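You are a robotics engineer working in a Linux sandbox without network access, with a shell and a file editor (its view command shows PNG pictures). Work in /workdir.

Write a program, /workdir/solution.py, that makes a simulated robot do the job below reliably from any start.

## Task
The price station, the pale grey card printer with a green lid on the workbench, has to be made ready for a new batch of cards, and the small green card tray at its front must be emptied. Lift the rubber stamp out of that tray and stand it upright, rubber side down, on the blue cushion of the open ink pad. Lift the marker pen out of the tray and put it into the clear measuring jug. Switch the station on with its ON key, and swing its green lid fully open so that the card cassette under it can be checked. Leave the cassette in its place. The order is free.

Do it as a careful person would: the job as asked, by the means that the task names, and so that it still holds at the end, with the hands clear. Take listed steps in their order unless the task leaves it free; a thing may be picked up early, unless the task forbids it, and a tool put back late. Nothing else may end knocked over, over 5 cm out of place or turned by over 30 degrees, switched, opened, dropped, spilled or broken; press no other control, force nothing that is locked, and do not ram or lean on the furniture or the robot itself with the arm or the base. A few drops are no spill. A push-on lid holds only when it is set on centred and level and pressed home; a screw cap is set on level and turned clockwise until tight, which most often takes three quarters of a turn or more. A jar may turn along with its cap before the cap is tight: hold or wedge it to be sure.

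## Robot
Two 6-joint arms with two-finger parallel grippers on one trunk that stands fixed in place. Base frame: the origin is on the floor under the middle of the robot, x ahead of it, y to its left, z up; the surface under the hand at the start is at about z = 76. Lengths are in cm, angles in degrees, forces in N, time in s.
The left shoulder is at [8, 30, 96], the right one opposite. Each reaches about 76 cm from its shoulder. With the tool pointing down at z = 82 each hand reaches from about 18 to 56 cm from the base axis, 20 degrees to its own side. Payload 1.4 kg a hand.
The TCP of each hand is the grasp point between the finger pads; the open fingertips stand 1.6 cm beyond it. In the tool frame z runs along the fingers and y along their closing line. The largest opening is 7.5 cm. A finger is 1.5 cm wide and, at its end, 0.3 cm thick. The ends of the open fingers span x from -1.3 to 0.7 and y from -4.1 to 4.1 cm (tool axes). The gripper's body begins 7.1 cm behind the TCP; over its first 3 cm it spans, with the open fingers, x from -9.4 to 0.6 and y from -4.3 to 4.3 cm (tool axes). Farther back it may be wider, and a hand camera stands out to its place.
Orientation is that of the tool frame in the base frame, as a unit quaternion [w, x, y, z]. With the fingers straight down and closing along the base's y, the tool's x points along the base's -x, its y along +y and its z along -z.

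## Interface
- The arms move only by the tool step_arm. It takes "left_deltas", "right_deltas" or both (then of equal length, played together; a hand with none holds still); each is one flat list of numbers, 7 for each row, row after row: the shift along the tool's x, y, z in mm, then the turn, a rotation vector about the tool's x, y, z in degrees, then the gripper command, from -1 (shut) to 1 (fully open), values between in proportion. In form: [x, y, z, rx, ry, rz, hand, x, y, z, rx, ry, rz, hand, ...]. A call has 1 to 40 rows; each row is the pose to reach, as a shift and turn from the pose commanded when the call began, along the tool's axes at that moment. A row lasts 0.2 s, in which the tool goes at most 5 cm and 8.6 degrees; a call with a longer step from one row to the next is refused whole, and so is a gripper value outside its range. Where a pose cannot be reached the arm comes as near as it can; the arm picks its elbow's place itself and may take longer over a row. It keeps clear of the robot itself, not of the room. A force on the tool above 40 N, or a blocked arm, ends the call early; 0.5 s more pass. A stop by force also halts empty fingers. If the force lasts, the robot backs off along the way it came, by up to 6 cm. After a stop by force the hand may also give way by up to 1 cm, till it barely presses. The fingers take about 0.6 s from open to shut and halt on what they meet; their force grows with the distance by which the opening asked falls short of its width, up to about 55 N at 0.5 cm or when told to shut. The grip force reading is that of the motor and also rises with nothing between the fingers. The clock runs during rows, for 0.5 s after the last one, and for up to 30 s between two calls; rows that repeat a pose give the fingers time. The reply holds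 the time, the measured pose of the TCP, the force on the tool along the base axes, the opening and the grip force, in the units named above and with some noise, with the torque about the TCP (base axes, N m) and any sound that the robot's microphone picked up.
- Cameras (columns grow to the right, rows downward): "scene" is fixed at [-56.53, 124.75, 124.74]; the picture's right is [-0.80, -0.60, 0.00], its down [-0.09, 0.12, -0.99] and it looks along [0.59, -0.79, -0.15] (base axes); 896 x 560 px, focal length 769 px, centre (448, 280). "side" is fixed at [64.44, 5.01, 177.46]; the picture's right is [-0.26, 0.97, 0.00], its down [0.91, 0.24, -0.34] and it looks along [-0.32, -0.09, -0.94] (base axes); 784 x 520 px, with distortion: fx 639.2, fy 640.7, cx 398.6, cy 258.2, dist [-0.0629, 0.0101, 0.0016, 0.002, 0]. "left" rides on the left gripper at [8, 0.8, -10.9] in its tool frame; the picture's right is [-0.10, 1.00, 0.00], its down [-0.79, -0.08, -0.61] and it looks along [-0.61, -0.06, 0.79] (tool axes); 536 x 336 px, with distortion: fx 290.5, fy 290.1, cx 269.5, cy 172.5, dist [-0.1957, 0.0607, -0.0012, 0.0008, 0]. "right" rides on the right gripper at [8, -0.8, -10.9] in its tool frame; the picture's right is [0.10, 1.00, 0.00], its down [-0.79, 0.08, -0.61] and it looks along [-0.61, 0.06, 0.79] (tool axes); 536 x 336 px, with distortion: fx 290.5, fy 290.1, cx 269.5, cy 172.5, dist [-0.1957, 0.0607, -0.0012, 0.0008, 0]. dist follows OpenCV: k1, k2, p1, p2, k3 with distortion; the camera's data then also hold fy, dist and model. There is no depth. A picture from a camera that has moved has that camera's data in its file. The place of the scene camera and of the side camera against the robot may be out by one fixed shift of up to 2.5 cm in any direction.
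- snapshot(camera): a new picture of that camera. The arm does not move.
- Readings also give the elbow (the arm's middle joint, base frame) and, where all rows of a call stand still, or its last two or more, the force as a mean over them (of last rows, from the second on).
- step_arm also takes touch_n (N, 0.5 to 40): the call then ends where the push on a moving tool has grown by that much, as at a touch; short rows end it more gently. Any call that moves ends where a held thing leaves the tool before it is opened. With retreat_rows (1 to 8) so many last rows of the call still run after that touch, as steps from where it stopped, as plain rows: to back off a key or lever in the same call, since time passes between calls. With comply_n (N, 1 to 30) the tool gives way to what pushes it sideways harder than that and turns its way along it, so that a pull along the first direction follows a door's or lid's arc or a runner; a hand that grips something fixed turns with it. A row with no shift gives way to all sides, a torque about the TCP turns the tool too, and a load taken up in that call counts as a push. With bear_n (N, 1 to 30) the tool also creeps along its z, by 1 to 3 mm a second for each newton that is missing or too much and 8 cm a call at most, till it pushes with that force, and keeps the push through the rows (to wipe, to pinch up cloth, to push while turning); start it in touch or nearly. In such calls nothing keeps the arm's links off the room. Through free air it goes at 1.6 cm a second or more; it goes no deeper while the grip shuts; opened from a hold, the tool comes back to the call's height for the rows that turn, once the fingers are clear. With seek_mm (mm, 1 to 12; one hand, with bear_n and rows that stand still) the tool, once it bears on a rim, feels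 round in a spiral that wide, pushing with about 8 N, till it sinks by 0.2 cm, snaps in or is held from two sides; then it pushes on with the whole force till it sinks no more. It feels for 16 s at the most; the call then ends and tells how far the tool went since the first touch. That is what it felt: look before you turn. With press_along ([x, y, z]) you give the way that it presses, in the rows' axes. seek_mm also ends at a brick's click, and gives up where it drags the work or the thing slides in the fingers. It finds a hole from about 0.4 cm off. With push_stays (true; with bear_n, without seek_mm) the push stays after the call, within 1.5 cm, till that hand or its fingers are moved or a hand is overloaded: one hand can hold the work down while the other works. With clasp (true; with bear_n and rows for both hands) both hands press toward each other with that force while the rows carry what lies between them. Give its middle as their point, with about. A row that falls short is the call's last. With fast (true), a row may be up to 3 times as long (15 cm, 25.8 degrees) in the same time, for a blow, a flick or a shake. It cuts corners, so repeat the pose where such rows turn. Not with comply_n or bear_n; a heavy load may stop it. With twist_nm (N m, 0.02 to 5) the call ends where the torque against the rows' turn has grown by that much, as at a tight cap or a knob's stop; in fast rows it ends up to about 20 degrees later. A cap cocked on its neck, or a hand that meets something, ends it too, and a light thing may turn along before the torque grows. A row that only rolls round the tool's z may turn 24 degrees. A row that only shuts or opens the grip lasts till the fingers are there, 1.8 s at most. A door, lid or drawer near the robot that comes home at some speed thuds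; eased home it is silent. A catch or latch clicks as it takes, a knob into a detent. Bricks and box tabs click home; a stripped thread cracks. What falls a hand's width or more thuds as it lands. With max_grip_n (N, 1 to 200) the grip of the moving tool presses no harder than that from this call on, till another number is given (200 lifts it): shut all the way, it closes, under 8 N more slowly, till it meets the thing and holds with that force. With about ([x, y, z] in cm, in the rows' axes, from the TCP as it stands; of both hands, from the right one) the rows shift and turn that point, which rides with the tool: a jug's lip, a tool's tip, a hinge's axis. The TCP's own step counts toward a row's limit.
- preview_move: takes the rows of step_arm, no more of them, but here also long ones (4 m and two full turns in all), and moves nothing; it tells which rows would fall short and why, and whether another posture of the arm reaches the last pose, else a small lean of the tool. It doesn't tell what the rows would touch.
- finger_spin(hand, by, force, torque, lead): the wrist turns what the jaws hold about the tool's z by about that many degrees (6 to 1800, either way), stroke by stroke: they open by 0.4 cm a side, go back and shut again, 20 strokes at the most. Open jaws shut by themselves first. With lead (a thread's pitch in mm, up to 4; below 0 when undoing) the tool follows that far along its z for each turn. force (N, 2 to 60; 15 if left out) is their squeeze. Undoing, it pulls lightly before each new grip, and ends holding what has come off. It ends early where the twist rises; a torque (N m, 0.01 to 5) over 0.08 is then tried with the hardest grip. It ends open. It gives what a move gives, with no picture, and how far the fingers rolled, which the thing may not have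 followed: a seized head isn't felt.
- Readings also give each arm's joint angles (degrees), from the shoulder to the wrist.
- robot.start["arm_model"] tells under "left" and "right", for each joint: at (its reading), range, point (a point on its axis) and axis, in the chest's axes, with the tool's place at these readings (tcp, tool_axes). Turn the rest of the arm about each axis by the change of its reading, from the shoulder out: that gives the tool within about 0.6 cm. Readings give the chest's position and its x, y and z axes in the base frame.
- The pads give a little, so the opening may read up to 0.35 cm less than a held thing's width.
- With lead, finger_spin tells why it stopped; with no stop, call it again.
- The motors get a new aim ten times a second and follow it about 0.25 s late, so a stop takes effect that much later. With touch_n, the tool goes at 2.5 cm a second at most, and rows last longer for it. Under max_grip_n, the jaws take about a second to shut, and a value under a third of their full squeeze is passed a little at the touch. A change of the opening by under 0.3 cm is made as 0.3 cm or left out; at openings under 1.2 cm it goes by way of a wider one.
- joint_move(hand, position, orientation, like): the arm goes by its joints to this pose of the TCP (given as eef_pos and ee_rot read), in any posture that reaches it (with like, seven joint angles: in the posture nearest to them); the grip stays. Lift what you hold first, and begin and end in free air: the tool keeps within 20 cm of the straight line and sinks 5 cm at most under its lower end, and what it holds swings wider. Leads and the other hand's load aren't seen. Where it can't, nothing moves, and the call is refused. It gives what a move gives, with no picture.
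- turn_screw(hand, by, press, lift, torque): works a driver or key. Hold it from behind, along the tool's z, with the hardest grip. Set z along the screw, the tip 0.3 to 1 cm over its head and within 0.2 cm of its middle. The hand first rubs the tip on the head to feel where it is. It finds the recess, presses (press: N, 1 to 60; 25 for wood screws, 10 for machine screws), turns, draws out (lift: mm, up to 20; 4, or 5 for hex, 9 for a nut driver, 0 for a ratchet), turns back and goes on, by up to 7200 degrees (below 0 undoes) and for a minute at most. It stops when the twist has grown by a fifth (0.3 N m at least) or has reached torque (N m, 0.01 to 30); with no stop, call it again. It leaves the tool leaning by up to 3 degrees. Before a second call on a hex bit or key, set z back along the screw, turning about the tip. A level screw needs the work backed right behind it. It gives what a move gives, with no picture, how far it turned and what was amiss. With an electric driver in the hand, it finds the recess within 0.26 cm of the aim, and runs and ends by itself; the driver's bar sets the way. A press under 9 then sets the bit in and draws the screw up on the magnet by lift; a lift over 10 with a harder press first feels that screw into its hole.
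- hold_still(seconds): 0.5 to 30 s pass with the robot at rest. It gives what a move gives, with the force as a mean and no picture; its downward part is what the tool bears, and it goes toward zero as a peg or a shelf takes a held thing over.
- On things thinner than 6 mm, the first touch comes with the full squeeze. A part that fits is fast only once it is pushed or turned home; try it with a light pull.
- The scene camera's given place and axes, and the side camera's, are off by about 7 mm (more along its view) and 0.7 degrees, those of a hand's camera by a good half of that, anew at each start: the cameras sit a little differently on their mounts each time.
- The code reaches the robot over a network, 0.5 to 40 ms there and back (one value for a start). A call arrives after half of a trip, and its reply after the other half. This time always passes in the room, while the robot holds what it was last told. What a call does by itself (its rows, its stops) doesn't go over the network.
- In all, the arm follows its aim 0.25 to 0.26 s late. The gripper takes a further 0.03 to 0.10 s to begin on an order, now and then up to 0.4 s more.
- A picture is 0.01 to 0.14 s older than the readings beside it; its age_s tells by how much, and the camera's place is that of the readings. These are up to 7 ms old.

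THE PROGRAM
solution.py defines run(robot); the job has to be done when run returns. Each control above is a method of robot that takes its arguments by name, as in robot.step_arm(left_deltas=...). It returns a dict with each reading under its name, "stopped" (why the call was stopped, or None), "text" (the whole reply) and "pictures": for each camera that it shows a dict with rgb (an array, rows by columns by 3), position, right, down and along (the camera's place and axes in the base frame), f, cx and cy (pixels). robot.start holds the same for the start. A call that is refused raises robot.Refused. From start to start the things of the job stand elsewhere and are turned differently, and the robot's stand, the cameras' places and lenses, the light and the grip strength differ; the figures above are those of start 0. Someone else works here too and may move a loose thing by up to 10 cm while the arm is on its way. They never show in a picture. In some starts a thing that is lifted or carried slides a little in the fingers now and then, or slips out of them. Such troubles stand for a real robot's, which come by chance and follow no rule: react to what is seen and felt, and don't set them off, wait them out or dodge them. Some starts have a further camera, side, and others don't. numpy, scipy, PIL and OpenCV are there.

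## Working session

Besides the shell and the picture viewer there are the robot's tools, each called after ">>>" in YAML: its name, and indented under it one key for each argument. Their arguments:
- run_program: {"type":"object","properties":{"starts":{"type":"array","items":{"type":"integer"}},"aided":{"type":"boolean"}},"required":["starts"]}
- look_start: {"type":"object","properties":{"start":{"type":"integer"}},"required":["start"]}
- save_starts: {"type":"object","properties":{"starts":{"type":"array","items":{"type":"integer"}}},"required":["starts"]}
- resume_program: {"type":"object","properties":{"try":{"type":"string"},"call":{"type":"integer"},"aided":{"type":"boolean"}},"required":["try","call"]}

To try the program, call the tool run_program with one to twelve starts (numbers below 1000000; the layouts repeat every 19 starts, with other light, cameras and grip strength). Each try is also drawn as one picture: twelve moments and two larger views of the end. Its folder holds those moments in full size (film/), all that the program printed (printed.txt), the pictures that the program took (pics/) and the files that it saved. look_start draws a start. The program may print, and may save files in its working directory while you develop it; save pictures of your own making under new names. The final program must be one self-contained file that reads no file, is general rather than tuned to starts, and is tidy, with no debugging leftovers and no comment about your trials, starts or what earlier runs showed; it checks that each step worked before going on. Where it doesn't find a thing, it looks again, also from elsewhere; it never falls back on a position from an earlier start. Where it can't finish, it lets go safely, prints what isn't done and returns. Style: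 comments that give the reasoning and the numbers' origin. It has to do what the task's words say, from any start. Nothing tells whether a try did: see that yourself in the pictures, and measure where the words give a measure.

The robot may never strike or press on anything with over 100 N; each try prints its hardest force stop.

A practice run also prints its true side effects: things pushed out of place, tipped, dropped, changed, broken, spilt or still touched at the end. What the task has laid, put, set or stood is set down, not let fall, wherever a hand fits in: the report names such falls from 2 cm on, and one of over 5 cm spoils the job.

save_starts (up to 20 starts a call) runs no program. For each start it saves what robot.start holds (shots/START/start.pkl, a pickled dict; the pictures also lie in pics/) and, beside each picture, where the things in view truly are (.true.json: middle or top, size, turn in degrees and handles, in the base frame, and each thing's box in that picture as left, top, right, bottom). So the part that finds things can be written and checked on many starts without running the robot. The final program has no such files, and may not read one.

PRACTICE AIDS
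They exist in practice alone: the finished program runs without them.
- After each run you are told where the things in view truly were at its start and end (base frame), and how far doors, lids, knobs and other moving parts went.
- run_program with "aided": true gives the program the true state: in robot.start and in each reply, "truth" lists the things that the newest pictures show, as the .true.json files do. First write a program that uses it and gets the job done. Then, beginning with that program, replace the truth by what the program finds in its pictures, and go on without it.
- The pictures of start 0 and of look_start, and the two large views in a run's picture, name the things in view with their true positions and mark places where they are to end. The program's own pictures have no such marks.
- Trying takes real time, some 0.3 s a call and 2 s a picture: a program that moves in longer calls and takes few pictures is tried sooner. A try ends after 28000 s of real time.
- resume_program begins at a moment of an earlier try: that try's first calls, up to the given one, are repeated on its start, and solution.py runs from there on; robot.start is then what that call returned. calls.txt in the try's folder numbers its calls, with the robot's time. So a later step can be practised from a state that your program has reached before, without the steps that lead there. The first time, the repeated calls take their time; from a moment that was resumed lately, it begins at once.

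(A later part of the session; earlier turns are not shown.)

```bash
cd /workdir; cat src/25_shapes* src/30_arm*
```

```text
# --------------------------------------------------------------------------------------------------
# Shapes, as measured on the things themselves
# --------------------------------------------------------------------------------------------------
TIPS = (0.07, 0, 1.6)  # the middle of the shut fingers' end, in the tool's frame
CAMERA = np.array([8, 0, -10.9])  # the hand's camera, likewise
WRIST = np.array([-4.4, 0, -16.6])  # where the last two joints' axes meet, likewise
# The wrist's two motors, from that point: x out along the last axis but one, z toward the forearm.
MOTORS = np.vstack([lathe((5, 3.3), (9.3, 3.3), along=X, sides=6), box(5, 9.3, -2, 2, 4, 4),
                    box(-3.5, 3.5, -4.5, 4.5, 5, 10.5)])


def finger(side, opening):
    """A finger's corners in the tool's frame, as four cross-sections from tip to root; side is +1 or -1."""
    sections = [(1.6, -0.5, 0.28), (-1.09, -2.54, 0.76), (-3.5, -4.37, 1.76), (-5.5, -5.9, 2.6)]  # z, back, thickness
    corners = np.array([[(back, 0, z), (0.65, 0, z), (0.65, thickness, z)] for z, back, thickness in sections])
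    return (corners + Y * opening / 2) * (1, side, 1)


def fingertip(tilt):
    """The lowest corner of the fingertips of a hand tilted by so much."""
    return np.array([0.65 if tilt >= 0 else -0.5, 0, 1.6])


def hand_points(opening):
    """Points on the hand's surface, in the tool's frame: fingers, body, camera and shaft."""
    fingers = [np.linspace(near, far, 3, endpoint=False).reshape(-1, 3)
               for side in (1, -1) for near, far in itertools.pairwise(finger(side, opening)[:, ::2])]
    body = list(itertools.product((-9.4, -4.4, 0.6), (-5.5, -2, 2, 5.5), (-7.1,)))
    camera = box(6.6, 10.4, -2.3, 2.3, -13.3, -9.7)
    shaft = lathe((-12, 3.5), (-18, 3.5), at=(-4.4, 0, 0), sides=6)
    return np.vstack([*fingers, body, camera, [(3.5, 0, -12)], shaft])


# The station's origin is on the bench under the middle between its keys; x runs to its back.
STATION = [
    Part(box(-1.75, 1.2, 0.15, 4.27, 12.68, 12.68), DARK, 0.1),  # green ON label
    Part(box(-1.75, 1.2, -4.27, -0.15, 12.68, 12.68), DARK, 0.1),  # red PRINT label
    Part(lathe((12.65, 1.3), at=(0, 6, 0)), DARK, 0.1),  # ON key
    Part(lathe((12.65, 1.3), at=(0, -6, 0)), DARK, 0.1),  # PRINT key
    Part(box(-9.54, -2.2, -6.13, 6.13, 2.08, 3.07), DARK, 0.1),  # tray
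    Part(box(2.88, 11.5, -6.9, 6.9, 13.45, 13.85), DARK, 0.1),  # lid
    Part(box(12.53, 12.53, -7.12, 7.12, 14.27, 17.96), DARK, 0.1),  # display
]
FRONT = STATION[:5]  # what looks the same when the lid is up
DECK = Pose(12.6 * Z)
ON_LABEL, ON_KEY = (-0.3, 2.2, 12.68), np.array([0, 6, 12.65])
TRAY, TRAY_FLOOR = (-7, 0, 4), 2.4
SCREEN = np.stack(np.meshgrid(12.53, np.linspace(-6, 6, 80), np.linspace(14.7, 17.5, 20)), -1)[:, 0]
LID = [Part(box(2.76, 11.85, -7, 7, 13.6, 13.62), GREEN, 0.1)]  # its inside, which shows when it is up
HINGE, LID_STOP = np.array([11.6, 0, 13.7]), 92
LID_INSIDE = (4.7, 0, 13.35)  # where the lid is pushed: 1.8 cm behind its edge, so that the fingers cannot slip over it


def lid(angle):
    """The pose of the lid in the station's frame."""
    return Pose.pinned(HINGE, HINGE, rot(Y, angle))


class Thing:
    """A loose thing: how it looks, how it may rest, and how much room it takes."""
    name = ""
    parts = []
    rests = []  # poses in which it can lie on a plane at height 0
    spot = (0, 0, 0)  # the point behind the middle of its coloured patch
    turns = ()  # the turns about the vertical that are worth trying
    twins = [Pose()]  # the turns after which it looks the same
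    slack = (1, 1, 0.5, 1, 1, 8)  # as for fit(): what is left of an arm's errors, and the steps between guesses
    spread = 0.7  # how far a guess may be from the thing
    share, length = 0.65, 14  # a sighting needs this share of the visible outline, and so many cm of it
    distance = 26  # from which a camera sees it well

    @property
    def points(self):
        return np.vstack([part.points for part in self.parts])

    @property
    def corners(self):
        """A few points that span it, for the question of where it has room."""
        low, high = self.points.min(0), self.points.max(0)
        return np.array(list(itertools.product(*np.linspace(low, high, 3).T)))

    def guesses(self, view, ground, fallen):
        """Poses at the view's patches of the thing's colour; ground(place) is the height that bears it there."""
        for pixel, rest, height in itertools.product(view.blobs(self.colour), self.rests, (0, Pad.top, TRAY_FLOOR)):
            place = view.onto(pixel, TABLE + height + rest(self.spot)[2])
            if place is not None and (ground(place) == height or fallen and ground(place) is not None):
                yield from (Pose.pinned(self.spot, place, rot(Z, yaw) @ rest.R) for yaw in self.turns)

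    def plain(self, pose):
        """The usual one among the poses that look alike."""
        return pose

    def telling(self, view):
        """The part of a view in which the thing's outline can be told."""
        return view

    def believes(self, seen, view):
        """Far off, an outline is so few pixels that other things fit it too."""
        near = norm(seen.pose.p - view.camera.p) < 2 * self.distance
        return near and seen.share >= self.share and seen.length >= self.length


class Pen(Thing):
    """Its origin is its middle; x runs to its cap."""
    name = "marker pen"
    radius, end = 0.85, 6.75
    width, opening = 2 * radius, 4.5
    parts = [Part(lathe((2.0, 0.92), (end, 0.75), along=X), RED, 0.25),  # cap
             Part(lathe((-6.0, 0.84), (1.85, 0.84), along=X), WHITE, 0.1),  # barrel
             Part(lathe((-end, 0.81), (-6.0, 0.81), along=X), RED, 0.25)]  # end plug
    veiled = [part._replace(step=0.05) for part in parts]  # as it looks through the jug's milky wall
    rests, spot, turns = [Pose(radius * Z)], (4.3, 0, 0), range(0, 360, 6)

    @staticmethod
    def colour(red, green, blue):
        return (red - green > 0.55) & (blue - green > -0.1)

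    def plain(self, pose):
        """Rolled so that its y is level."""
        return Pose(pose.p, rot(Z, pose.yaw) @ rot(Y, -np.degrees(np.arcsin(pose.R[2, 0]))))

    def standing(self, foot, slant, upper):
        """On one end, leaning toward x; the cap is on top if `upper` is 1, and below if it is -1."""
        return Pose.pinned(-upper * self.end * X, np.array(foot), rot(Y, slant - 90) @ rot(Z, 90 - 90 * upper))

    def obstacles(self, pose):
        return [block(pose, -self.end, self.end, -1, 1, -1, 1)]

    def grips(self, pose):
        """Across the barrel, with the lower corner of the fingertips 0.7 cm under its axis.

        Only a hand that holds one end, and leans toward the other, can stand it on the jug's floor.
        """
        stances = [(5, -33, 0), (5, -26, 0.1), (-3, 20, 0.05), (-3, 35, 0.1), (0, 15, 0), (0, 0, 0), (3, 10, 0.1)]
        return [(Pose.pinned(fingertip(tilt), (facing * along, 0, -0.7), pointing(tilt, 90 - 90 * facing)), cost)
                for facing in (1, -1) for along, tilt, cost in stances]


class Stamp(Thing):
    """Its origin is the middle of its rubber; x runs along its block and z up its handle."""
    name = "rubber stamp"
    knob = 6.22  # the height of its middle
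    width, opening = 3.1, 6.5
    latitudes = np.linspace(-1.5, 1.5, 13)
    parts = [Part(points, WARM, 0.08) for points in (
        np.vstack([box(-3.15, 3.15, -1.15, 1.15, 0.45, 1.65), box(-2.85, 2.85, -1.45, 1.45, 0.45, 1.65)]),  # block
        lathe((1.65, 1.1), (3.5, 0.62)),  # the neck, which narrows
        lathe((3.5, 0.62), (5.6, 1.38)),  # and widens again
        lathe(*zip(knob + 1.53 * np.sin(latitudes), 1.55 * np.cos(latitudes))))]
    rests = [Pose(), Pose(1.5 * Z, rot(X, 90)), Pose(3.4 * Z, rot(Y, 108))]  # upright, on a side, on an end
    spot, turns, spread = (0, 0, 3.3), range(0, 360, 15), 2.1  # its patch may be the knob or the block alone
    twins = [Pose(), Pose(R=rot(Z, 180))]

    @staticmethod
    def colour(red, green, blue):
        return (red - blue > 0.2) & (red - green < 0.45) & (red - green > 0.06) & (red - blue < 0.9)

    def obstacles(self, pose):
        return [block(pose, -3.2, 3.2, -1.6, 1.6, 0, 2), block(pose, -1.5, 1.5, -1.5, 1.5, 0, 7.8)]

    def grips(self, pose):
        """By the knob: from any side if it stands, and across the handle, clear of the bench, if it lies."""
        if lean(pose) < 45:
            return [(Pose.pinned((-0.5, 0, 0.1), self.knob * Z, pointing(tilt, yaw)), abs(tilt - 22) / 200)
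                    for tilt in (8, 20, 32, 44) for yaw in range(0, 360, 12)]
        under_knob, handle = pose(self.knob * Z) - 1.2 * Z, bearing(pose.R[:, 2])
        return [(pose.inverse @ Pose.pinned(fingertip(tilt), under_knob, pointing(tilt, handle + way + askew)),
                 abs(askew) / 200)
                for tilt in (-32, -20, 0, 20, 35, 44) for way in (0, 180) for askew in (-30, -15, 0, 15, 30)
                if tilt >= 0 or way == 0]  # or else the fingers' broad backs would close on the block


class Pad(Thing):
    """Its origin is the middle of its cushion's top; x runs along the cushion."""
    name = "ink pad"
    top = 1.4
    parts = [Part(box(-4.95, 4.95, -3.08, 3.08, 0, 0), BLUE, 0.3)]
    rests, turns = [Pose(top * Z)], range(0, 180, 10)

    @staticmethod
    def colour(red, green, blue):
        return (blue - red > 0.7) & (blue - green > 0.4)

    def guesses(self, view, ground, fallen):
        return super().guesses(view, lambda place: None if ground(place) is None else 0, fallen)

    def obstacles(self, pose):
        return [block(pose, -5.6, 5.6, -3.7, 3.7, -self.top, 0.2)]

    @staticmethod
    def has(stamp):
        """Whether a stamp, posed in the pad's frame, stands with all its rubber on the cushion."""
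        return lean(stamp) < 10 and (abs(stamp(box(-2.9, 2.9, -1.3, 1.3, 0, 0))[:, :2]) < (4.95, 3.08)).all()


class Jug(Thing):
    """Its origin is on the bench under its axis.  Its wall is milky, so paler than the wood behind."""
    name = "measuring jug"
    height, floor = 14.5, 0.7
    parts = [Part(lathe((0, 5.0), (height, 6.0), sides=36), COOL, 0.04)]
    slack = (1.5, 1.5, 0.1, 0.3, 0.3, 0.1)
    share, length, spread = 0.55, 20, 3.5
    spot, distance = (0, 0, 5), 34

    def telling(self, view):
        """Only wood shows it: leave out what is far from the wood's colour or brightness."""
        red, green, blue = cv2.split(cv2.blur(np.log(view.rgb), (3, 3)))
        plain = (blue - red > -0.2) & (blue - red < 0.45) & (abs(red + blue - 2 * green) < 0.2)
        light = green - np.median(green[(abs(blue - red) < 0.1) & (view.clear > 0)])
        return view.only(plain & (abs(light) < 0.5))

    def guesses(self, view, ground, fallen):
        """It has no colour of its own, so every place within reach is tried."""
        places = [np.array([x, y, TABLE]) for x in range(24, 81, 7) for y in range(-25, 60, 7)]
        return [Pose(place) for place in places if view.shows(place + Z) and ground(place) is not None]

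    def obstacles(self, pose):
        return [tube(pose.p, 5.2, 6.3, TABLE + self.height)]

    def handle(self, pose):
        """The clear handle cannot be seen well, so this is the whole ring that it may be in."""
        return tube(pose.p, 6, 10.2, TABLE + self.height - 1)

    def pens(self, pose):
        """Poses in which a pen leans on the wall, whose inside is 4.8 cm from the axis there, less its radius."""
        slants = {back: np.degrees(np.arcsin((back + 4.8) / (2 * Pen.end))) for back in (0, 2, 4)}
        return [pose @ Pose(R=rot(Z, heading)) @ PEN.standing((-back, 0, self.floor + 0.4), slant, upper)
                for heading in range(0, 360, 15) for back, slant in slants.items() for upper in (1, -1)]

    def has(self, pen):
        """Whether a pen, posed in the jug's frame, is inside; one lying on the bench is less steep."""
        return norm(pen.p[:2]) < 4.5 and pen.p[2] < 9 and abs(pen.R[2, 0]) > 0.5


PEN, STAMP, PAD, JUG = Pen(), Stamp(), Pad(), Jug()


# --------------------------------------------------------------------------------------------------
# An arm: kinematics, calibration, motion and its camera
# --------------------------------------------------------------------------------------------------
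FULL_OPENING = 7.5
JOINTS = [0, 1, 3, 4, 5, 6]  # the third of the seven listed joints does not exist on this arm
STIFFNESS = np.array([8000, 8000, 8000, 1000, 1000, 1000])  # N cm per radian: the force read against the joints' lag
Load = namedtuple("Load", "thing grip home")  # what a hand holds, the tool's pose in its frame, and where it lay


class Mishap(Exception):
    """Something is not as it was last seen, so the step has to look again and start over."""


class Chain:
    """An arm's kinematics from the robot's own model, for many postures at once."""

    def __init__(self, start, hand):
        model = start["arm_model"][hand]
        chest = Pose(start["chest position"], upright(np.transpose(start["chest axes"])))
        self.rest = np.array(model["at"])[JOINTS]
        self.limits = np.array(model["range"])[JOINTS].T
        self.low, self.high = self.limits
        self.points = chest(model["point"])[JOINTS]
        axes = (np.array(model["axis"]) @ chest.R.T)[JOINTS]
        self.axes = axes / norm(axes)[:, None]
        self.tool = chest @ Pose(model["tcp"], upright(np.transpose(model["tool_axes"])))

    def allow_for(self, errors):
        """The limits hold for the readings too, and these differ from the true angles by the errors."""
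        self.low, self.high = self.limits + (errors.clip(min=0), errors.clip(max=0))

    def forward(self, angles):
        """For rows of joint angles: the tool's places and axes, and the joints' points and axes."""
        R, p, points, axes = np.tile(np.eye(3), (len(angles), 1, 1)), np.zeros((len(angles), 3)), [], []
        for point, axis, angle in zip(self.points, self.axes, (angles - self.rest).T):
            points.append(R @ point + p)
            axes.append(R @ axis)
            R = R @ rot(axis, angle[:, None, None])
            p = points[-1] - R @ point
        return R @ self.tool.p + p, R @ self.tool.R, np.stack(points, 1), np.stack(axes, 1)

    def poses(self, angles):
        return [Pose(p, R) for p, R in zip(*self.forward(np.atleast_2d(angles))[:2])]

    def skeletons(self, angles):
        """For rows of joint angles: points along the arm's middle, from the elbow to the fingers and the camera."""
        p, R, joints, _ = self.forward(np.atleast_2d(angles))
        hand = np.array([(-4.4, 0, -16), (-4.4, 3, -8), (-4.4, -3, -8), (-1.5, 0, -3), (2.5, 0, -12), (8.5, 0, -11.5)])
        forearm = np.linspace(joints[:, 2], joints[:, 3], 5, axis=1)
        return np.hstack([forearm, joints[:, 4:5], p[:, None] + hand @ R.transpose(0, 2, 1)])

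    def cloud(self, tools, points):
        """For each tool pose: some points of the hand, and the wrist's motors, which keep to the arm's plane."""
        p, R = np.array([tool.p for tool in tools]), np.array([tool.R for tool in tools])
        wrist = p + R @ WRIST
        across = np.cross(Z, wrist - self.points[0])
        outward = np.cross(R[..., 2], across)
        axes = np.stack([outward, across, np.cross(outward, across)], 1)
        motors = wrist[:, None] + MOTORS @ (axes / norm(axes)[..., None])
        return np.hstack([p[:, None] + points @ R.transpose(0, 2, 1), motors])

    def solve(self, poses):
        """Joint angles for tool poses, and the degrees that they keep from the nearest limit.

        A pose out of reach gets a negative figure that grows with the miss.
        """
        places, axes = np.array([pose.p for pose in poses]), np.array([pose.R for pose in poses])
        angles = np.tile(self.rest, (len(poses), 1))
        angles[:, 0] += self.axes[0, 2] * (bearing((places - self.points[0]).T) - bearing(self.tool.p - self.points[0]))
        for _ in range(16):  # damped least squares; a radian counts as the hand's length, 20 cm
            p, R, points, ways = self.forward(angles)
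            miss = np.hstack([places - p, 20 * np.radians(turn_of(axes @ R.transpose(0, 2, 1)))])
            slopes = np.concatenate([np.cross(ways, p[:, None] - points), 20 * ways], 2)
            step = np.degrees(np.linalg.solve(slopes @ slopes.transpose(0, 2, 1) + np.eye(6), slopes @ miss[..., None]))
            step = step[..., 0] / np.maximum(1, abs(step).max(1) / 30)
            angles = (angles + step).clip(self.low + 2, self.high - 2)  # a soft joint's aim leads it by 2 degrees
        room = np.minimum(angles - self.low, self.high - angles)
        room[:, 2] -= 10  # a nearly straight elbow has little reach left to correct with
        return angles, np.where(norm(miss) < 0.05, room.min(1), -10 - norm(miss))


class Arm:
    """Poses here are true ones: the joints' readings plus the errors found by calibration."""

    def __init__(self, robot, hand):
        self.robot, self.hand = robot, hand
        self.chain = Chain(robot.start, hand)
        self.errors = np.zeros(6)  # true joint angles less their readings
        self.mount_error = np.zeros(3)  # true place of the camera less its given one, in the tool's frame
        self.bench = 1.0  # colour of the bench in this camera
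        self.grip = 1.0  # the last gripper command
        self.load = None
        self.note(robot.start)

    def note(self, reply):
        self.reply = reply
        quaternion = np.roll(reply[f"{self.hand}_ee_rot"], -1)
        self.read = Pose(reply[f"{self.hand}_eef_pos"], Rotation.from_quat(quaternion).as_matrix())
        self.readings = np.array(reply[f"{self.hand}_joint angles"])[JOINTS]
        self.opening = reply[f"{self.hand}_gripper_width"]

    @property
    def angles(self):
        return self.readings + self.errors

    @property
    def pose(self):
        # The joint readings are rounded more coarsely than the pose, so they only give the correction.
        read, true = self.chain.poses([self.readings, self.angles])
        return self.read @ read.inverse @ true

    def sweep(self, postures, pace):
        """Rows that lead by the joints through some postures, at most `pace` cm or twice as many degrees each."""
        rows = [self.angles]
        for posture in postures:
            p, R = self.chain.forward(np.linspace(rows[-1], posture, 11))[:2]
            longest = max(norm(np.diff(p, axis=0)).max(), norm(turn_of(R[1:] @ R[:-1].transpose(0, 2, 1))).max() / 2)
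            rows += list(np.linspace(rows[-1], posture, int(10 * longest / pace) + 2)[1:])
        return rows

    def follow(self, postures, pace=1.0, **options):
        """Run through postures, given as true joint angles.

        The steps are reckoned from where the tool is, and the robot adds them to where it was told
        to be.  So the lead that the soft joints need against sag and friction is carried along.
        """
        poses = self.chain.poses(self.sweep([*postures, postures[-1]], pace) - self.errors)
        for first in range(0, len(poses) - 1, 40):  # a call takes 40 rows
            steps = [poses[first].inverse @ pose for pose in poses[first + 1:first + 41]]
            deltas = [float(value) for step in steps for value in (*10 * step.p, *turn_of(step.R), self.grip)]
            try:
                self.note(self.robot.step_arm(**{f"{self.hand}_deltas": deltas}, **options))
            except self.robot.Refused as refusal:
                raise Mishap(f"a move of the {self.hand} arm was refused: {refusal}") from refusal
            if self.reply["stopped"]:
                raise Mishap(f"the {self.hand} arm was stopped: {self.reply['stopped']}")
            if "out of reach" in self.reply["text"]:
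                break  # the call ended short, so the next one's steps would start from the wrong pose

    def slide(self, goal, pace=1.0):
        """Move the tool along a straight line."""
        here = self.pose
        shift, rotation = here.gap_to(goal)
        count = int(max(norm(shift), norm(rotation) / 2) / pace) + 1
        self.follow(self.chain.solve([here.toward(goal, (i + 1) / count) for i in range(count)])[0], 1.5 * pace)

    def settle(self, goal, within=0.15, at_worst=1.0):
        """Slide to a pose and take up what friction leaves of the way, with 3 cm of lead (6 N) at most."""
        misses = []
        for _ in range(5):
            self.slide(goal)
            shift, rotation = self.pose.gap_to(goal)
            misses.append(shift)
            if norm(misses).sum() > 3 or (norm(shift) < within and norm(rotation) < 10 * within):
                break
        if norm(shift) > at_worst:
            self.slide(self.pose.moved(-sum(misses)))  # give the lead up, or it would put the next move off its way
            raise Mishap(f"the {self.hand} hand stays {norm(shift):.1f} cm short of its aim")

    def strained(self, force):
        """The posture to ask for so that the tool, held where it is, pushes with a force."""
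        p, _, points, axes = self.chain.forward(self.angles[None])
        return self.angles + np.degrees(np.cross(axes[0], p - points[0]) @ force / STIFFNESS)

    def set_opening(self, opening, force=25):
        self.grip = 2 * opening / FULL_OPENING - 1
        self.follow([self.angles], max_grip_n=force)

    def holds(self, width):
        """Whether something of this width is between the fingers; the pads give by 0.35 cm."""
        return -0.7 < self.opening - width < 0.5

    @property
    def emptied(self):
        """Whether the fingers have shut on nothing: the thinnest part of a load is 1.2 cm thick."""
        return self.opening < 0.6

    def wait(self):
        """The arm and the fingers creep on a little after a move."""
        self.note(self.robot.hold_still(seconds=0.5))

    @property
    def points(self):
        """Points on the hand and on its load, in the tool's frame."""
        held = [self.load.grip.inverse(self.load.thing.corners)] if self.load else []
        return np.vstack([hand_points(self.opening), *held])

    def view_of(self, picture, tips=0):
        """A picture as a view with the gripper left out, but for so many sections of the fingertips."""
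        given = Pose(picture["position"], upright(np.transpose([picture[k] for k in ("right", "down", "along")])))
        view = View(picture, self.pose @ Pose(self.mount_error) @ self.read.inverse @ given, self.bench)
        for side in (1, -1):
            for section in range(tips, 3):
                view.hide(self.pose(finger(side, self.opening)[section:section + 2].reshape(-1, 3)))
        view.hide(self.pose(box(-9.4, 0.6, -6.5, 6.5, -6.1, -6.1)))  # the rail that the fingers run on
        return view

    def picture(self):
        self.wait()
        return self.robot.snapshot(camera=self.hand)["pictures"][self.hand]

    def view(self):
        return self.view_of(self.picture())

    def calibrate_camera(self, pictures):
        """Find the camera's place from its view of the open fingers, and the bench's colour.

        The fingers are dark and keep their place in the picture, so the brightest of several
        pictures shows them against a light ground all round.  The last picture is the present one.
        """
        view = self.view_of({**pictures[-1], "rgb": np.max([picture["rgb"] for picture in pictures], 0)}, tips=2)
        fingers = [Part(finger(side, self.opening)[section:section + 2].reshape(-1, 3), DARK, 0.1)
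                   for side in (1, -1) for section in (0, 1)]
        seen = fit([view], fingers, self.pose, slack=(0.5, 0.5, 0.5, 0.01, 0.01, 0.01), reach=16)
        self.mount_error = -self.pose.inverse(seen.pose.p)
        # The top third of the picture is what lies under the hand: mostly bare bench.
        ground = self.view_of(pictures[-1]).rgb[:110, 150:-150].reshape(-1, 3)
        self.bench = np.median(ground[ground.sum(1) > np.median(ground.sum(1))], 0)
```

```bash
cd /workdir; cat src/40_world*
```

```text
# --------------------------------------------------------------------------------------------------
# The bench: what stands where, and how a hand gets about without touching it
# --------------------------------------------------------------------------------------------------
class Unfinished(Exception):
    """A step cannot be completed; the text says why."""


class Stuck(Mishap):
    """The robot would not take an arm as far as asked."""


def block(pose, x0, x1, y0, y1, z0, z1):
    """An obstacle, as the function that gives points' distances from it."""
    middle, half = np.array([x0 + x1, y0 + y1, z0 + z1]) / 2, np.array([x1 - x0, y1 - y0, z1 - z0]) / 2

    def distance(points):
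        beyond = abs(pose.inverse(points) - middle) - half
        return norm(beyond.clip(0)) + beyond.max(-1).clip(max=0)
    return distance


def tube(centre, inner, outer, top):
    """An upright tube that ends at the height `top`."""
    def distance(points):
        beside = abs(norm(points[..., :2] - centre[:2]) - (inner + outer) / 2) - (outer - inner) / 2
        above = points[..., 2] - top
        return np.hypot(beside.clip(0), above.clip(0)) + np.maximum(beside, above).clip(max=0)
    return distance


def anywhere(height):
    """An obstacle for a thing of some height that may stand anywhere on the bench."""
    return block(Pose(), 15, 100, -60, 60, 0, TABLE + height)


def clearance(clouds, obstacles, floor=0):
    """For each cloud of points, how near it comes to an obstacle or to the height `floor`."""
    return np.min([(clouds[..., 2] - floor).min(1), *(distance(clouds).min(1) for distance in obstacles)], 0)


class Bench:
    """The things' last seen poses, and the two arms that move among them."""

    def __init__(self, robot):
        self.left, self.right = self.arms = Arm(robot, "left"), Arm(robot, "right")
        self.station = None
        self.lid_angle = 0
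        self.where = {}
        # The robot's own plate, post and shoulders, as obstacles.
        self.trunk = [block(Pose(), -12, 15, -47, 47, 80, 87.5), tube(np.zeros(3), -9, 9, 200),
                      *(tube(arm.chain.points[0], -5, 5, 100) for arm in self.arms)]

    def other(self, arm):
        return self.left if arm is self.right else self.right

    def ground(self, place):
        """The height above the bench of what a thing at this place rests on; None where nothing can be."""
        x, y, _ = self.station.inverse(place)
        reached = min(norm((place - arm.chain.points[0])[:2]) for arm in self.arms) < 76
        if not reached or place[0] < 14 or (x > -2 and abs(y) < 9):
            return None
        if -9.6 < x < -2 and abs(y) < 6.2:
            return TRAY_FLOOR
        on_pad = PAD in self.where and (abs(self.where[PAD].inverse(place)[:2]) < (5.5, 3.6)).all()
        return PAD.top if on_pad else 0

    def obstacles(self, but=()):
        """Everything that stands still, `but` for the things that the hand is to touch."""
        found = list(self.trunk)
        if self.station is None:
            return found + [anywhere(19)]  # as tall as the station
        # The tray counts as lower than it is, since fingertips have to go into it.
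        found += [block(self.station, -9.6, 0, -6.2, 6.2, 0, 1.9), block(self.station, -2.4, 18, -9.2, 9.2, 0, 12.8),
                  block(self.station, 1.2, 18, -9.2, 9.2, 0, 14.7), block(self.station, 12, 18, -9.2, 9.2, 0, 18.6),
                  block(self.station @ lid(self.lid_angle), 1.2, 11.6, -7, 7, 13.4, 14.7)]
        for thing, pose in self.where.items():
            if thing not in but:
                found += thing.obstacles(pose)
        return found

    def maybe_jug(self):
        """An obstacle for where the jug's handle may be, or the whole jug as long as it has not been seen."""
        return JUG.handle(self.where[JUG]) if JUG in self.where else anywhere(JUG.height)

    def free_room(self, arm, tools):
        """For each tool pose, how far an arm's hand and load keep from anything that may be there."""
        return clearance(arm.chain.cloud(tools, arm.points), [*self.obstacles(), self.maybe_jug()], TABLE + 0.5)

    def elbow_room(self, arm, postures):
        """For each posture, the distance to the other arm beyond the 12 cm at which the robot halts both."""
        other = self.other(arm)
        return norm(arm.chain.skeletons(postures)[:, :, None] - other.chain.skeletons(other.angles)).min((1, 2)) - 12

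    def way(self, arm, goal):
        """The lowest of a few ways to a pose that keeps 3 cm from everything, as postures."""
        here = arm.pose
        start, end = arm.angles, arm.chain.solve([goal])[0][0]
        ways = [[end]]
        for lift in (5 * Z, 3 * Z - 5 * X, 10 * Z, 10 * Z - 5 * X, 16 * Z):  # up, or also back from the station
            over_start, over_end = arm.chain.solve([here.moved(lift), goal.moved(lift)])[0]
            ways += [[over_start, end], [over_end, end], [over_start, over_end, end]]
        # Leaning back from the shoulder lifts the hand and draws it in; turning there alone gets it past the other arm.
        ways += [[start - back, end - back, end] for back in np.outer((15, 30), (0, 1, 0, 0, 0, 0))]
        ways += [[np.append(end[0], start[1:]), end], [np.append(start[0], end[1:]), end]]

        def shortfall(way):
            postures = arm.sweep(way, 1.5)
            room = self.free_room(arm, arm.chain.poses(postures))
            ramp = 0.3 * np.arange(len(room))  # the ends may lie nearer than that, so the need grows from them
            return sum(max(0, (np.minimum(np.minimum(gap[0] + ramp, gap[-1] + ramp[::-1]) - 0.3, 3) - gap).max())
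                       for gap in (room, self.elbow_room(arm, postures)))

        return min(ways, key=shortfall)

    def travel(self, arm, goal):
        """Take the hand to a pose.  A joint's limit may cut a move short, so it is taken up again."""
        for _ in range(3):
            way = self.way(arm, goal)
            arm.follow(way, pace=2.0 if arm.load else 3.0)
            if norm(arm.pose.p - arm.chain.poses(way[-1])[0].p) < 3.5:
                return
        raise Stuck(f"the {arm.hand} arm does not get where it should")

    def view(self, arm):
        """A view from an arm's camera, less what the other hand and the hands' loads hide."""
        view = arm.view()
        view.hide(self.other(arm).pose(hand_points(self.other(arm).opening)))
        for holder in self.arms:
            for part in holder.load.thing.parts if holder.load else ():
                view.hide((holder.pose @ holder.load.grip.inverse)(part.points), margin=8)
        return view

    def look(self, arm, target, distance=30, tilt=15, swing=0):
        """Point an arm's camera at a place, as near to the wished stance as it can, and take a view.

        `swing` turns the line of sight about the place, from the one that starts at the arm's base.
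        The place is put 24 degrees off the fingers' direction, in the picture's unhidden upper half,
        and 10 cm to one side if there is a load in the middle.
        """
        heading, sight = bearing(target - arm.chain.points[0]) + swing, rot(Y, -24) @ Z
        changes = np.array(list(itertools.product((0, 5, 10, 16, 24), range(-20, 31, 10), range(-45, 46, 15),
                                                  (-10, 10) if arm.load else (0,))))
        tools = [Pose.pinned(CAMERA + (distance + farther) * sight + aside * Y, target,
                             pointing(tilt + up, heading + round_))
                 for farther, up, round_, aside in changes]
        postures, joint_room = arm.chain.solve(tools)
        room = np.minimum(self.free_room(arm, tools), self.elbow_room(arm, postures))
        ease = np.minimum(np.minimum(joint_room / 8, room / 3), 1)
        sights = np.array([np.linspace(tool(CAMERA), target, 12) for tool in tools])
        ease -= 0.5 * (1 - clearance(sights, self.trunk) / 5).clip(0, 1)  # the trunk would hide some of the place
        with contextlib.suppress(Stuck):  # a view from nearly there may do as well
            self.travel(arm, tools[np.argmax(ease - norm(changes[:, :3] / (100, 200, 300)))])
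        return self.view(arm)

    # ---------------------------------------------------------------------------------- calibration
    def sight_station(self, arm, view):
        """The station's pose in a view, allowing for an arm that still points some degrees wrong."""
        guesses, tool = [] if self.station is None else [self.station], arm.pose.p
        for pixel in view.blobs(lambda red, green, blue: (green - red > 0.4) & (green > blue)):
            label = view.onto(pixel, TABLE + ON_LABEL[2])
            if label is None:
                continue
            for error in itertools.product((-4, 0, 4), (-4, 0, 4), (0,)):
                place = view.onto(pixel, (tool + turn(error) @ (label - tool))[2])
                guesses += [Pose.pinned(ON_LABEL, place, turn(error) @ rot(Z, yaw)) for yaw in range(-45, 46, 5)]
        parts, length = (FRONT, 40) if self.lid_angle else (STATION, 70)  # half of the whole outline
        fits = search(view, parts, guesses, slack=(2, 2, 2, 5, 5, 8))
        fits = [seen for seen in fits if seen.share > 0.7 and seen.length > length]
        return max(fits, key=lambda seen: seen.share).pose if fits else None

    def adjust(self, sightings):
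        """Find the joint errors under which all sightings show one level station in one place."""
        def misses(unknown):
            station = Pose.level(*unknown[12:])
            terms = [unknown[:12] / np.tile((1, 3, 3, 3, 1, 3), 2), [(unknown[14] - TABLE) / 0.3]]
            for arm, readings, seen in sightings:
                read, true = arm.chain.poses([readings, readings + unknown[:12].reshape(2, 6)[self.arms.index(arm)]])
                shift, rotation = (true @ seen @ DECK).gap_to(station @ DECK)  # the fits are surest about the deck
                miss = np.append(shift / 0.15, rotation / 0.4)
                size = miss @ miss / 6 + 1e-9
                terms.append(miss * np.sqrt(np.log1p(size) / size))  # Cauchy's loss, so that one bad fit cannot rule
                terms.append((true.p - read.p) / 1.2)  # the fingertips are off by mm only
            return np.concatenate(terms)

        arm, readings, seen = sightings[0]
        first = arm.chain.poses(readings)[0] @ seen
        solution = least_squares(misses, [*np.zeros(12), *first.p, first.yaw]).x
        for arm, errors in zip(self.arms, solution[:12].reshape(2, 6)):
            arm.errors = errors
            arm.chain.allow_for(errors)
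        self.station = Pose.level(*solution[12:])

    def calibrate(self):
        """Calibrate both cameras and both arms, and find the station on the way."""
        pictures = {arm: [arm.reply["pictures"][arm.hand]] for arm in self.arms}
        for arm in self.arms:
            # Straight up first: the fingers begin low, perhaps even within the jug.
            arm.slide(Pose((*arm.pose.p[:2], TABLE + 24), arm.pose.R), pace=2)
            pictures[arm].append(arm.picture())
        sightings = []
        for arm in (self.right, self.left):
            inward = -np.sign(arm.chain.points[0][1])
            self.travel(arm, Pose((32, -14 * inward, TABLE + 25), pointing(3, 55 * inward)))  # over the bench
            arm.calibrate_camera([*pictures[arm], arm.picture()])
            count, places = 0, itertools.cycle([(55, -12), (55, 12), (55, -35), (55, 35)])
            for stance in [(36, 20, 0), (32, 20, -30 * inward), (26, 35, -15 * inward), (38, 10, 15 * inward),
                           (30, 25, 0), (34, 30, -20 * inward), (32, 15, -10 * inward)]:
                target = np.array([*next(places), TABLE + 8]) if self.station is None else self.station((-3, 0, 8))
                seen = self.sight_station(arm, self.look(arm, target, *stance))
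                if seen is not None:
                    sightings.append((arm, arm.readings, arm.pose.inverse @ seen))
                    self.adjust(sightings)
                    count += 1
                if count == 3:
                    break
            if not count:
                raise Unfinished(f"the {arm.hand} hand's camera did not find the price station")
            self.park(arm)

    def park(self, arm):
        """Swing an arm out to its own side, high over the bench and out of the other's way."""
        shoulder = arm.chain.points[0]
        outward = 55 * np.sign(shoulder[1])
        parked = Pose((*(shoulder + 30 * rot(Z, outward) @ X)[:2], TABLE + 27), pointing(25, outward))
        if norm(arm.pose.p - parked.p) > 5:
            self.travel(arm, parked)
```

```bash
cd /workdir; cat src/50_job*
```

```text
# --------------------------------------------------------------------------------------------------
# Finding and moving the loose things
# --------------------------------------------------------------------------------------------------
Goal = namedtuple("Goal", "over final cost")  # a thing's pose before it is lowered, and after
Plan = namedtuple("Plan", "worth arm grip stop")  # grip: the tool's pose in the thing's frame; stop: a Goal on the way
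HOVER = 4.5  # a hand pauses this far over its work to look: the open fingertips then clear the knob
LOOSE = (1.5, 1.5, 1.5, 12, 12, 12)  # the slack for fitting a thing that need not lie flat
# Views as (x, y, distance, tilt).  Together they overlap over all of the bench that a hand reaches, middle first.
FOREGROUND = [(38, -4, 38, 5), (30, 18, 36, -5)]
SURVEY = [(46, 18, 42, 10), *FOREGROUND, (46, 38, 40, 10), (23, 30, 26, -25), (52, -1, 36, 15), (42, 2, 34, 10),
          (36, -20, 30, 0), (60, 22, 34, 20), (30, 42, 32, -5), (50, -28, 32, 10), (24, -28, 26, -25)]


def resting(pose):
    return Goal(pose.moved(HOVER * Z), pose, 0)


class Mover(Bench):

    def __init__(self, robot):
        super().__init__(robot)
        self.hints = {}  # where to look first for a thing whose pose is not known
        self.fallen = set()  # things that a hand has disturbed without setting them down: they may lie at any slant
        self.failed = []  # tool poses at which a grip did not come about

    def spot(self, thing, view):
        """Whether a view shows a thing; if so, its pose is noted."""
        view, fallen = thing.telling(view), thing in self.fallen
        guesses = thing.guesses(view, self.ground, fallen)
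        fits = search(view, thing.parts, guesses, LOOSE if fallen else thing.slack, thing.spread)
        if thing is PEN and JUG in self.where and view.shows(self.where[JUG](JUG.spot)):
            fits += search(view, PEN.veiled, JUG.pens(self.where[JUG]), (1, 1, 0.5, 8, 8, 8))
        if thing in self.where:
            again = fit([view], thing.parts, self.where[thing], thing.slack)
            fits.append(again._replace(share=again.share + 0.07))  # what was there before needs less proof
        fits = [seen for seen in fits if thing.believes(seen, view)]
        if fits:
            pose = thing.plain(best(fits).pose)
            self.where[thing] = self.grounded(thing, pose, view) if fallen else pose
        return bool(fits)

    def grounded(self, thing, pose, view):
        """A view tells a slanted thing's distance to 1 cm only, so slide it along the line of sight till it rests."""
        points = pose(thing.points)
        heights = points[:, 2] - TABLE
        gaps = heights - [self.ground(point) or 0 for point in points]
        gap = np.where(gaps > -1.5, gaps, heights).min()  # a point far under the tray's floor is beside the tray
        sight = pose.p - view.camera.p
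        return pose.moved(-gap * sight / sight[2]) if abs(gap) < 1.5 else pose

    def nearer_arm(self, place):
        return min(self.arms, key=lambda arm: norm(place - arm.chain.points[0]))

    def make_way(self, arm):
        """Park the other arm, unless that would carry a load beyond the bench's edge."""
        if not self.other(arm).load:
            self.park(self.other(arm))

    def views_of(self, place, stances, arm=None):
        """Views of a place from a given hand, or else from the nearer one that is free."""
        arm = arm or min(self.arms, key=lambda arm: (bool(arm.load), arm is not self.nearer_arm(place)))
        self.make_way(arm)
        for stance in stances:
            yield self.look(arm, place, *stance)

    def survey(self, spots=SURVEY):
        """Views of the bench from one place after another."""
        for x, y, distance, tilt in spots:
            yield from self.views_of(np.array([x, y, TABLE + 2]), [(distance, tilt)])

    def find(self, thing, arm=None):
        """Look for a thing where it should be, and then all over the bench.  Gives the view that shows it.

        If an arm is given, it looks first with its hand turned as it is now: its errors then stay the same.
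        """
        place = self.where[thing](thing.spot) if thing in self.where else self.hints.get(thing)
        stances = [(thing.distance, 15, 0), (thing.distance + 8, 5, 25)]
        if arm:
            swing = bearing(-arm.pose.R[:, 0]) - bearing(place - arm.chain.points[0])
            stances.insert(0, (thing.distance, 180 - lean(arm.pose), swing))
        close = [] if place is None else self.views_of(place, stances, arm)
        for view in itertools.chain(close, self.survey()):
            if self.spot(thing, view):
                return view
        raise Unfinished(f"the {thing.name} is nowhere to be seen")

    def clutter(self):
        """An obstacle that stands for all of the front of the bench that is not seen to be bare wood."""
        corner = np.array([10, -40])
        cells = np.dstack([*(np.indices((60, 90)) + corner[:, None, None]), np.full((60, 90), TABLE)])
        bare = np.zeros(cells.shape[:2], bool)
        for view in self.survey(FOREGROUND):
            red, green, blue = np.moveaxis(np.log(cv2.blur(view.colours(view.project(cells)), (2, 2))), -1, 0)
            wood = view.shows(cells) & (abs(red - blue) < 0.15) & (abs(red - green) < 0.1)
            if wood.any():
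                bare |= wood & (abs(green - np.median(green[wood])) < 0.6)
        # Closing the small gaps overlooks the stains and knots in the wood.
        bare = cv2.morphologyEx(bare.astype(np.uint8), cv2.MORPH_CLOSE, np.ones((3, 3)))
        room = cv2.distanceTransform(np.pad(bare[1:-1, 1:-1], 1), cv2.DIST_L2, 5)

        def distance(points):
            i, j = np.moveaxis((points[..., :2] - corner).round().astype(int).clip(0, (59, 89)), -1, 0)
            return np.hypot(room[i, j], (points[..., 2] - TABLE - 3).clip(0))  # flat things, up to a sponge's height
        return distance

    def near_handle(self, clouds):
        """From 0 for a hand 1.5 cm clear of where the jug's handle may be, to 1 for one in its ring."""
        return (1 - clearance(clouds, [self.maybe_jug()]) / 1.5).clip(0, 1)

    def ease(self, arm, thing, over, final, extra=()):
        """How comfortable it is to lower the hand from each tool pose to its partner.

        1 means 12 degrees to the joints' limits and 1.5 cm to everything else; below 0 it is impossible.
        """
        points, obstacles = hand_points(thing.opening), self.obstacles(but=[thing]) + list(extra)
        high, low = arm.chain.cloud(over, points), arm.chain.cloud(final, points)
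        ease = np.minimum(clearance(high, obstacles), clearance(low, obstacles)) / 1.5
        body = np.delete(low, np.flatnonzero(points[:, 2] > -3), 1)  # the fingertips are meant to come near the bench
        ease = np.minimum(ease, clearance(body, [], TABLE) / 1.2).clip(max=1)
        for tools in (final, over):
            hopeful = np.flatnonzero(ease > 0)
            if len(hopeful):
                ease[hopeful] = np.minimum(ease[hopeful], arm.chain.solve([tools[i] for i in hopeful])[1] / 12)
        return ease - 0.5 * self.near_handle(low)

    def worths(self, arm, thing, grips, goals, extra=()):
        """A table of how well an arm serves each goal (columns) with each grip (rows)."""
        pairs = list(itertools.product(grips, goals))
        ease = self.ease(arm, thing, [goal.over @ grip for grip, goal in pairs],
                         [goal.final @ grip for grip, goal in pairs], extra)
        return ease.reshape(len(grips), len(goals)) - [goal.cost for goal in goals]

    def merits(self, thing, pose, goals):
        """For each arm and each grip on a thing that rests like this: a plan worth its best goal."""
        grips, costs = zip(*thing.grips(pose))
        return [Plan(worth, arm, grip, None) for arm in self.arms
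                for worth, grip in zip(self.worths(arm, thing, grips, goals).max(1) - costs, grips)]

    def doubted(self, plan, pose):
        """A plan loses worth for each grip like its own that has failed, so that others get their turn."""
        gaps = [(pose @ plan.grip).gap_to(tool) for tool in self.failed]
        failures = sum(norm(shift) < 3 and norm(rotation) < 20 for shift, rotation in gaps)
        return plan._replace(worth=plan.worth - 0.3 * failures)

    def stops(self, thing, rest, clutter):
        """Bare places where a thing can rest on its way; those with under 4 cm of room round them cost more."""
        places = [Pose.level(x, y, TABLE, yaw) @ rest
                  for x in range(22, 50, 3) for y in range(-24, 40, 3) for yaw in thing.turns[::3]]
        corners = thing.corners
        room = clearance(np.array([place(corners) for place in places]), self.obstacles(but=[thing]) + [clutter]) / 4
        roomiest = np.argsort(-room, kind="stable")[:max(50, (room > 0.6).sum())]
        return [resting(places[i])._replace(cost=max(0, 1 - room[i])) for i in roomiest]

    def via(self, thing, takes, gives, stops, clutter):
        """The best plan to leave a thing at a stop from which a second lift can take it on."""
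        def leg(plans):
            """For each stop, the best of the twelve best plans, worth no more than it is at that stop."""
            top = sorted(plans, key=lambda plan: -plan.worth)[:12]
            top = [plan for plan in top if plan.worth > min(0, top[0].worth - 0.01)]
            table = [self.worths(plan.arm, thing, [plan.grip], stops, [clutter])[0].clip(max=plan.worth)
                     for plan in top]
            return np.max(table, 0), [top[row] for row in np.argmax(table, 0)]

        (first, plans), (second, _) = leg(takes), leg(gives)
        detour = np.array([norm(stop.final.p - self.where[thing].p) for stop in stops])
        worth = np.minimum(first, second) + (first + second) / 20 - detour / 500 - 0.1
        return plans[worth.argmax()]._replace(worth=worth.max(), stop=stops[worth.argmax()])

    def plan(self, thing, goals):
        """Choose arm and grip to take a thing to a goal, or else to a bare place from which that is easier."""
        def whole(gives):
            return [take._replace(worth=min(take.worth, give.worth)) for take, give in zip(takes, gives)]

        def better(*plans):
            """The first plan that is good enough, and failing that the best."""
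            return max(plans, key=lambda plan: min(plan.worth, 0.3))

        pose = self.where[thing]
        takes = [self.doubted(plan, pose) for plan in self.merits(thing, pose, [resting(pose)])]
        gives = self.merits(thing, pose, goals)
        choice = max(whole(gives), key=lambda plan: plan.worth)
        if choice.worth < 0.4:
            clutter = self.clutter()
            rest = min(thing.rests, key=lambda rest: abs(lean(rest) - lean(pose)))
            if rest is not thing.rests[0]:  # it has toppled: stand it up anywhere, after turning it round if need be
                stands = self.stops(thing, thing.rests[0], clutter)
                gives = self.merits(thing, pose, stands[::len(stands) // 50])
                onward = self.merits(thing, thing.rests[0], goals)
                choice = better(choice, self.via(thing, whole(gives), onward, stands, clutter))
            choice = better(choice, self.via(thing, takes, gives, self.stops(thing, rest, clutter), clutter))
        if choice.worth < -0.3:
            raise Unfinished(f"no hand can get at the {thing.name} and take it where it belongs")
        return choice

    def take(self, thing, arm, grip):
        """Look at a thing from just above its grip, close the fingers on it and lift it."""
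        self.make_way(arm)
        arm.set_opening(thing.opening)
        planned = self.where[thing] @ grip
        self.travel(arm, planned.moved(HOVER * Z))
        spotted = self.spot(thing, self.view(arm))
        self.fallen.add(thing)
        if not spotted:
            raise Mishap(f"the {thing.name} is not under the hand")
        grip = min((twin @ grip for twin in thing.twins),
                   key=lambda grip: norm((self.where[thing] @ grip).gap_to(planned)[1]))
        tool = self.where[thing] @ grip
        shift, rotation = planned.gap_to(tool)
        if norm(shift) > 2 or norm(rotation) > 12:
            raise Mishap(f"the {thing.name} has moved")
        self.failed.append(tool)  # until the grip is known to hold
        try:
            arm.settle(tool.moved(2 * Z), within=0.4)
            arm.settle(tool)
            arm.set_opening(0)
            if not arm.holds(thing.width):
                arm.set_opening(thing.opening)
                raise Mishap(f"the fingers missed the {thing.name}")
            self.failed.pop()
            arm.load = Load(thing, grip, self.where.pop(thing))
        finally:
            arm.slide(tool.moved(HOVER * Z))

    def check_load(self, arm):
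        """See how the load sits in the fingers now: it may have slid, or turned about their closing line."""
        thing, grip, home = arm.load
        view, tool = arm.view(), arm.pose
        if arm.emptied:
            raise Mishap(f"the {thing.name} has left the fingers")
        for turned in (0, -15, 15, -30, 30):  # the camera tells this turn poorly, so the least one that fits is taken
            guess = tool @ Pose(R=rot(Y, turned)) @ grip.inverse
            seen = fit([view], thing.parts, guess, slack=(0.7, 0.15, 0.5, 2, 4, 2), reach=16, pivot=tool)
            if seen.share > 0.6:
                arm.load = Load(thing, seen.pose.inverse @ tool, home)
                break

    def put(self, arm, goals, target=None):
        """Carry the load over the best of goals(), see that all is still as thought, and set it down."""
        def best_goal(keeping=None):
            """Among good goals, each degree of turn away from the tool pose `keeping` costs 0.01."""
            options, (thing, grip, _) = goals(), arm.load
            worths = self.worths(arm, thing, [grip], options)[0]
            if target and worths.max() < -0.5:
                raise Mishap(f"the {target.name} is out of reach with the {thing.name} held like this")
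            if keeping:
                turns = np.array([norm(keeping.gap_to(option.over @ grip)[1]) for option in options])
                worths += (worths > 0.2) * (180 - turns) / 100
            return options[worths.argmax()]

        goal = best_goal()
        for _ in range(5):
            over = goal.over @ arm.load.grip
            self.travel(arm, over)
            if target and not self.spot(target, self.view(arm)):
                # The two arms may disagree by 1.5 cm.  The jug's mouth forgives that, but the cushion does not.
                self.find(target, arm if target is PAD else None)
                self.make_way(arm)
                self.travel(arm, over)
            self.check_load(arm)
            goal = best_goal(over)
            shift, rotation = over.gap_to(goal.over @ arm.load.grip)
            if norm(shift) < 4 and norm(rotation) < 35:
                return self.lower(arm, goal)
        raise Mishap(f"the {arm.load.thing.name} cannot be brought over its place")

    def lower(self, arm, goal):
        """The arm gives 2 N per cm, so going 0.7 cm too deep sets a thing down for sure and does no harm."""
        thing, grip, _ = arm.load
        over, final = goal.over @ grip, goal.final @ grip
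        arm.settle(over, within=0.4)
        arm.settle(final.moved(Z), within=0.2, at_worst=3)  # if it has slid in the fingers, it is down already
        arm.slide(final.moved(-0.7 * Z), pace=0.5)
        arm.set_opening(thing.opening)
        arm.load, self.where[thing] = None, goal.final
        self.fallen.discard(thing)
        arm.slide(final.moved(2 * Z))
        arm.slide(over.moved(2 * Z))

    def carry(self, thing, target, goals):
        """One lift of a thing: to its target, or to a place from which the next lift gets it there."""
        plan = self.plan(thing, goals())
        self.take(thing, plan.arm, plan.grip)
        if plan.stop:
            self.put(plan.arm, lambda: [plan.stop])
        else:
            self.put(plan.arm, goals, target)

    def arrived(self, thing, target):
        """Find a thing and its target anew, in one view if it shows both, and tell whether it is in place."""
        if not self.spot(target, self.find(thing)):
            self.find(target)
        self.fallen.discard(thing)
        return target.has(self.where[target].inverse @ self.where[thing])

    def free_hands(self):
        """After a mishap, a load goes back to where it lay; one that is gone is sought under the hand."""
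        for arm in self.arms:
            if arm.load:
                arm.wait()
                thing, grip, home = arm.load
                if arm.emptied:
                    arm.load, self.hints[thing] = None, np.array([*(arm.pose @ grip.inverse).p[:2], TABLE + 2])
                else:
                    self.put(arm, lambda: [resting(home)])
```

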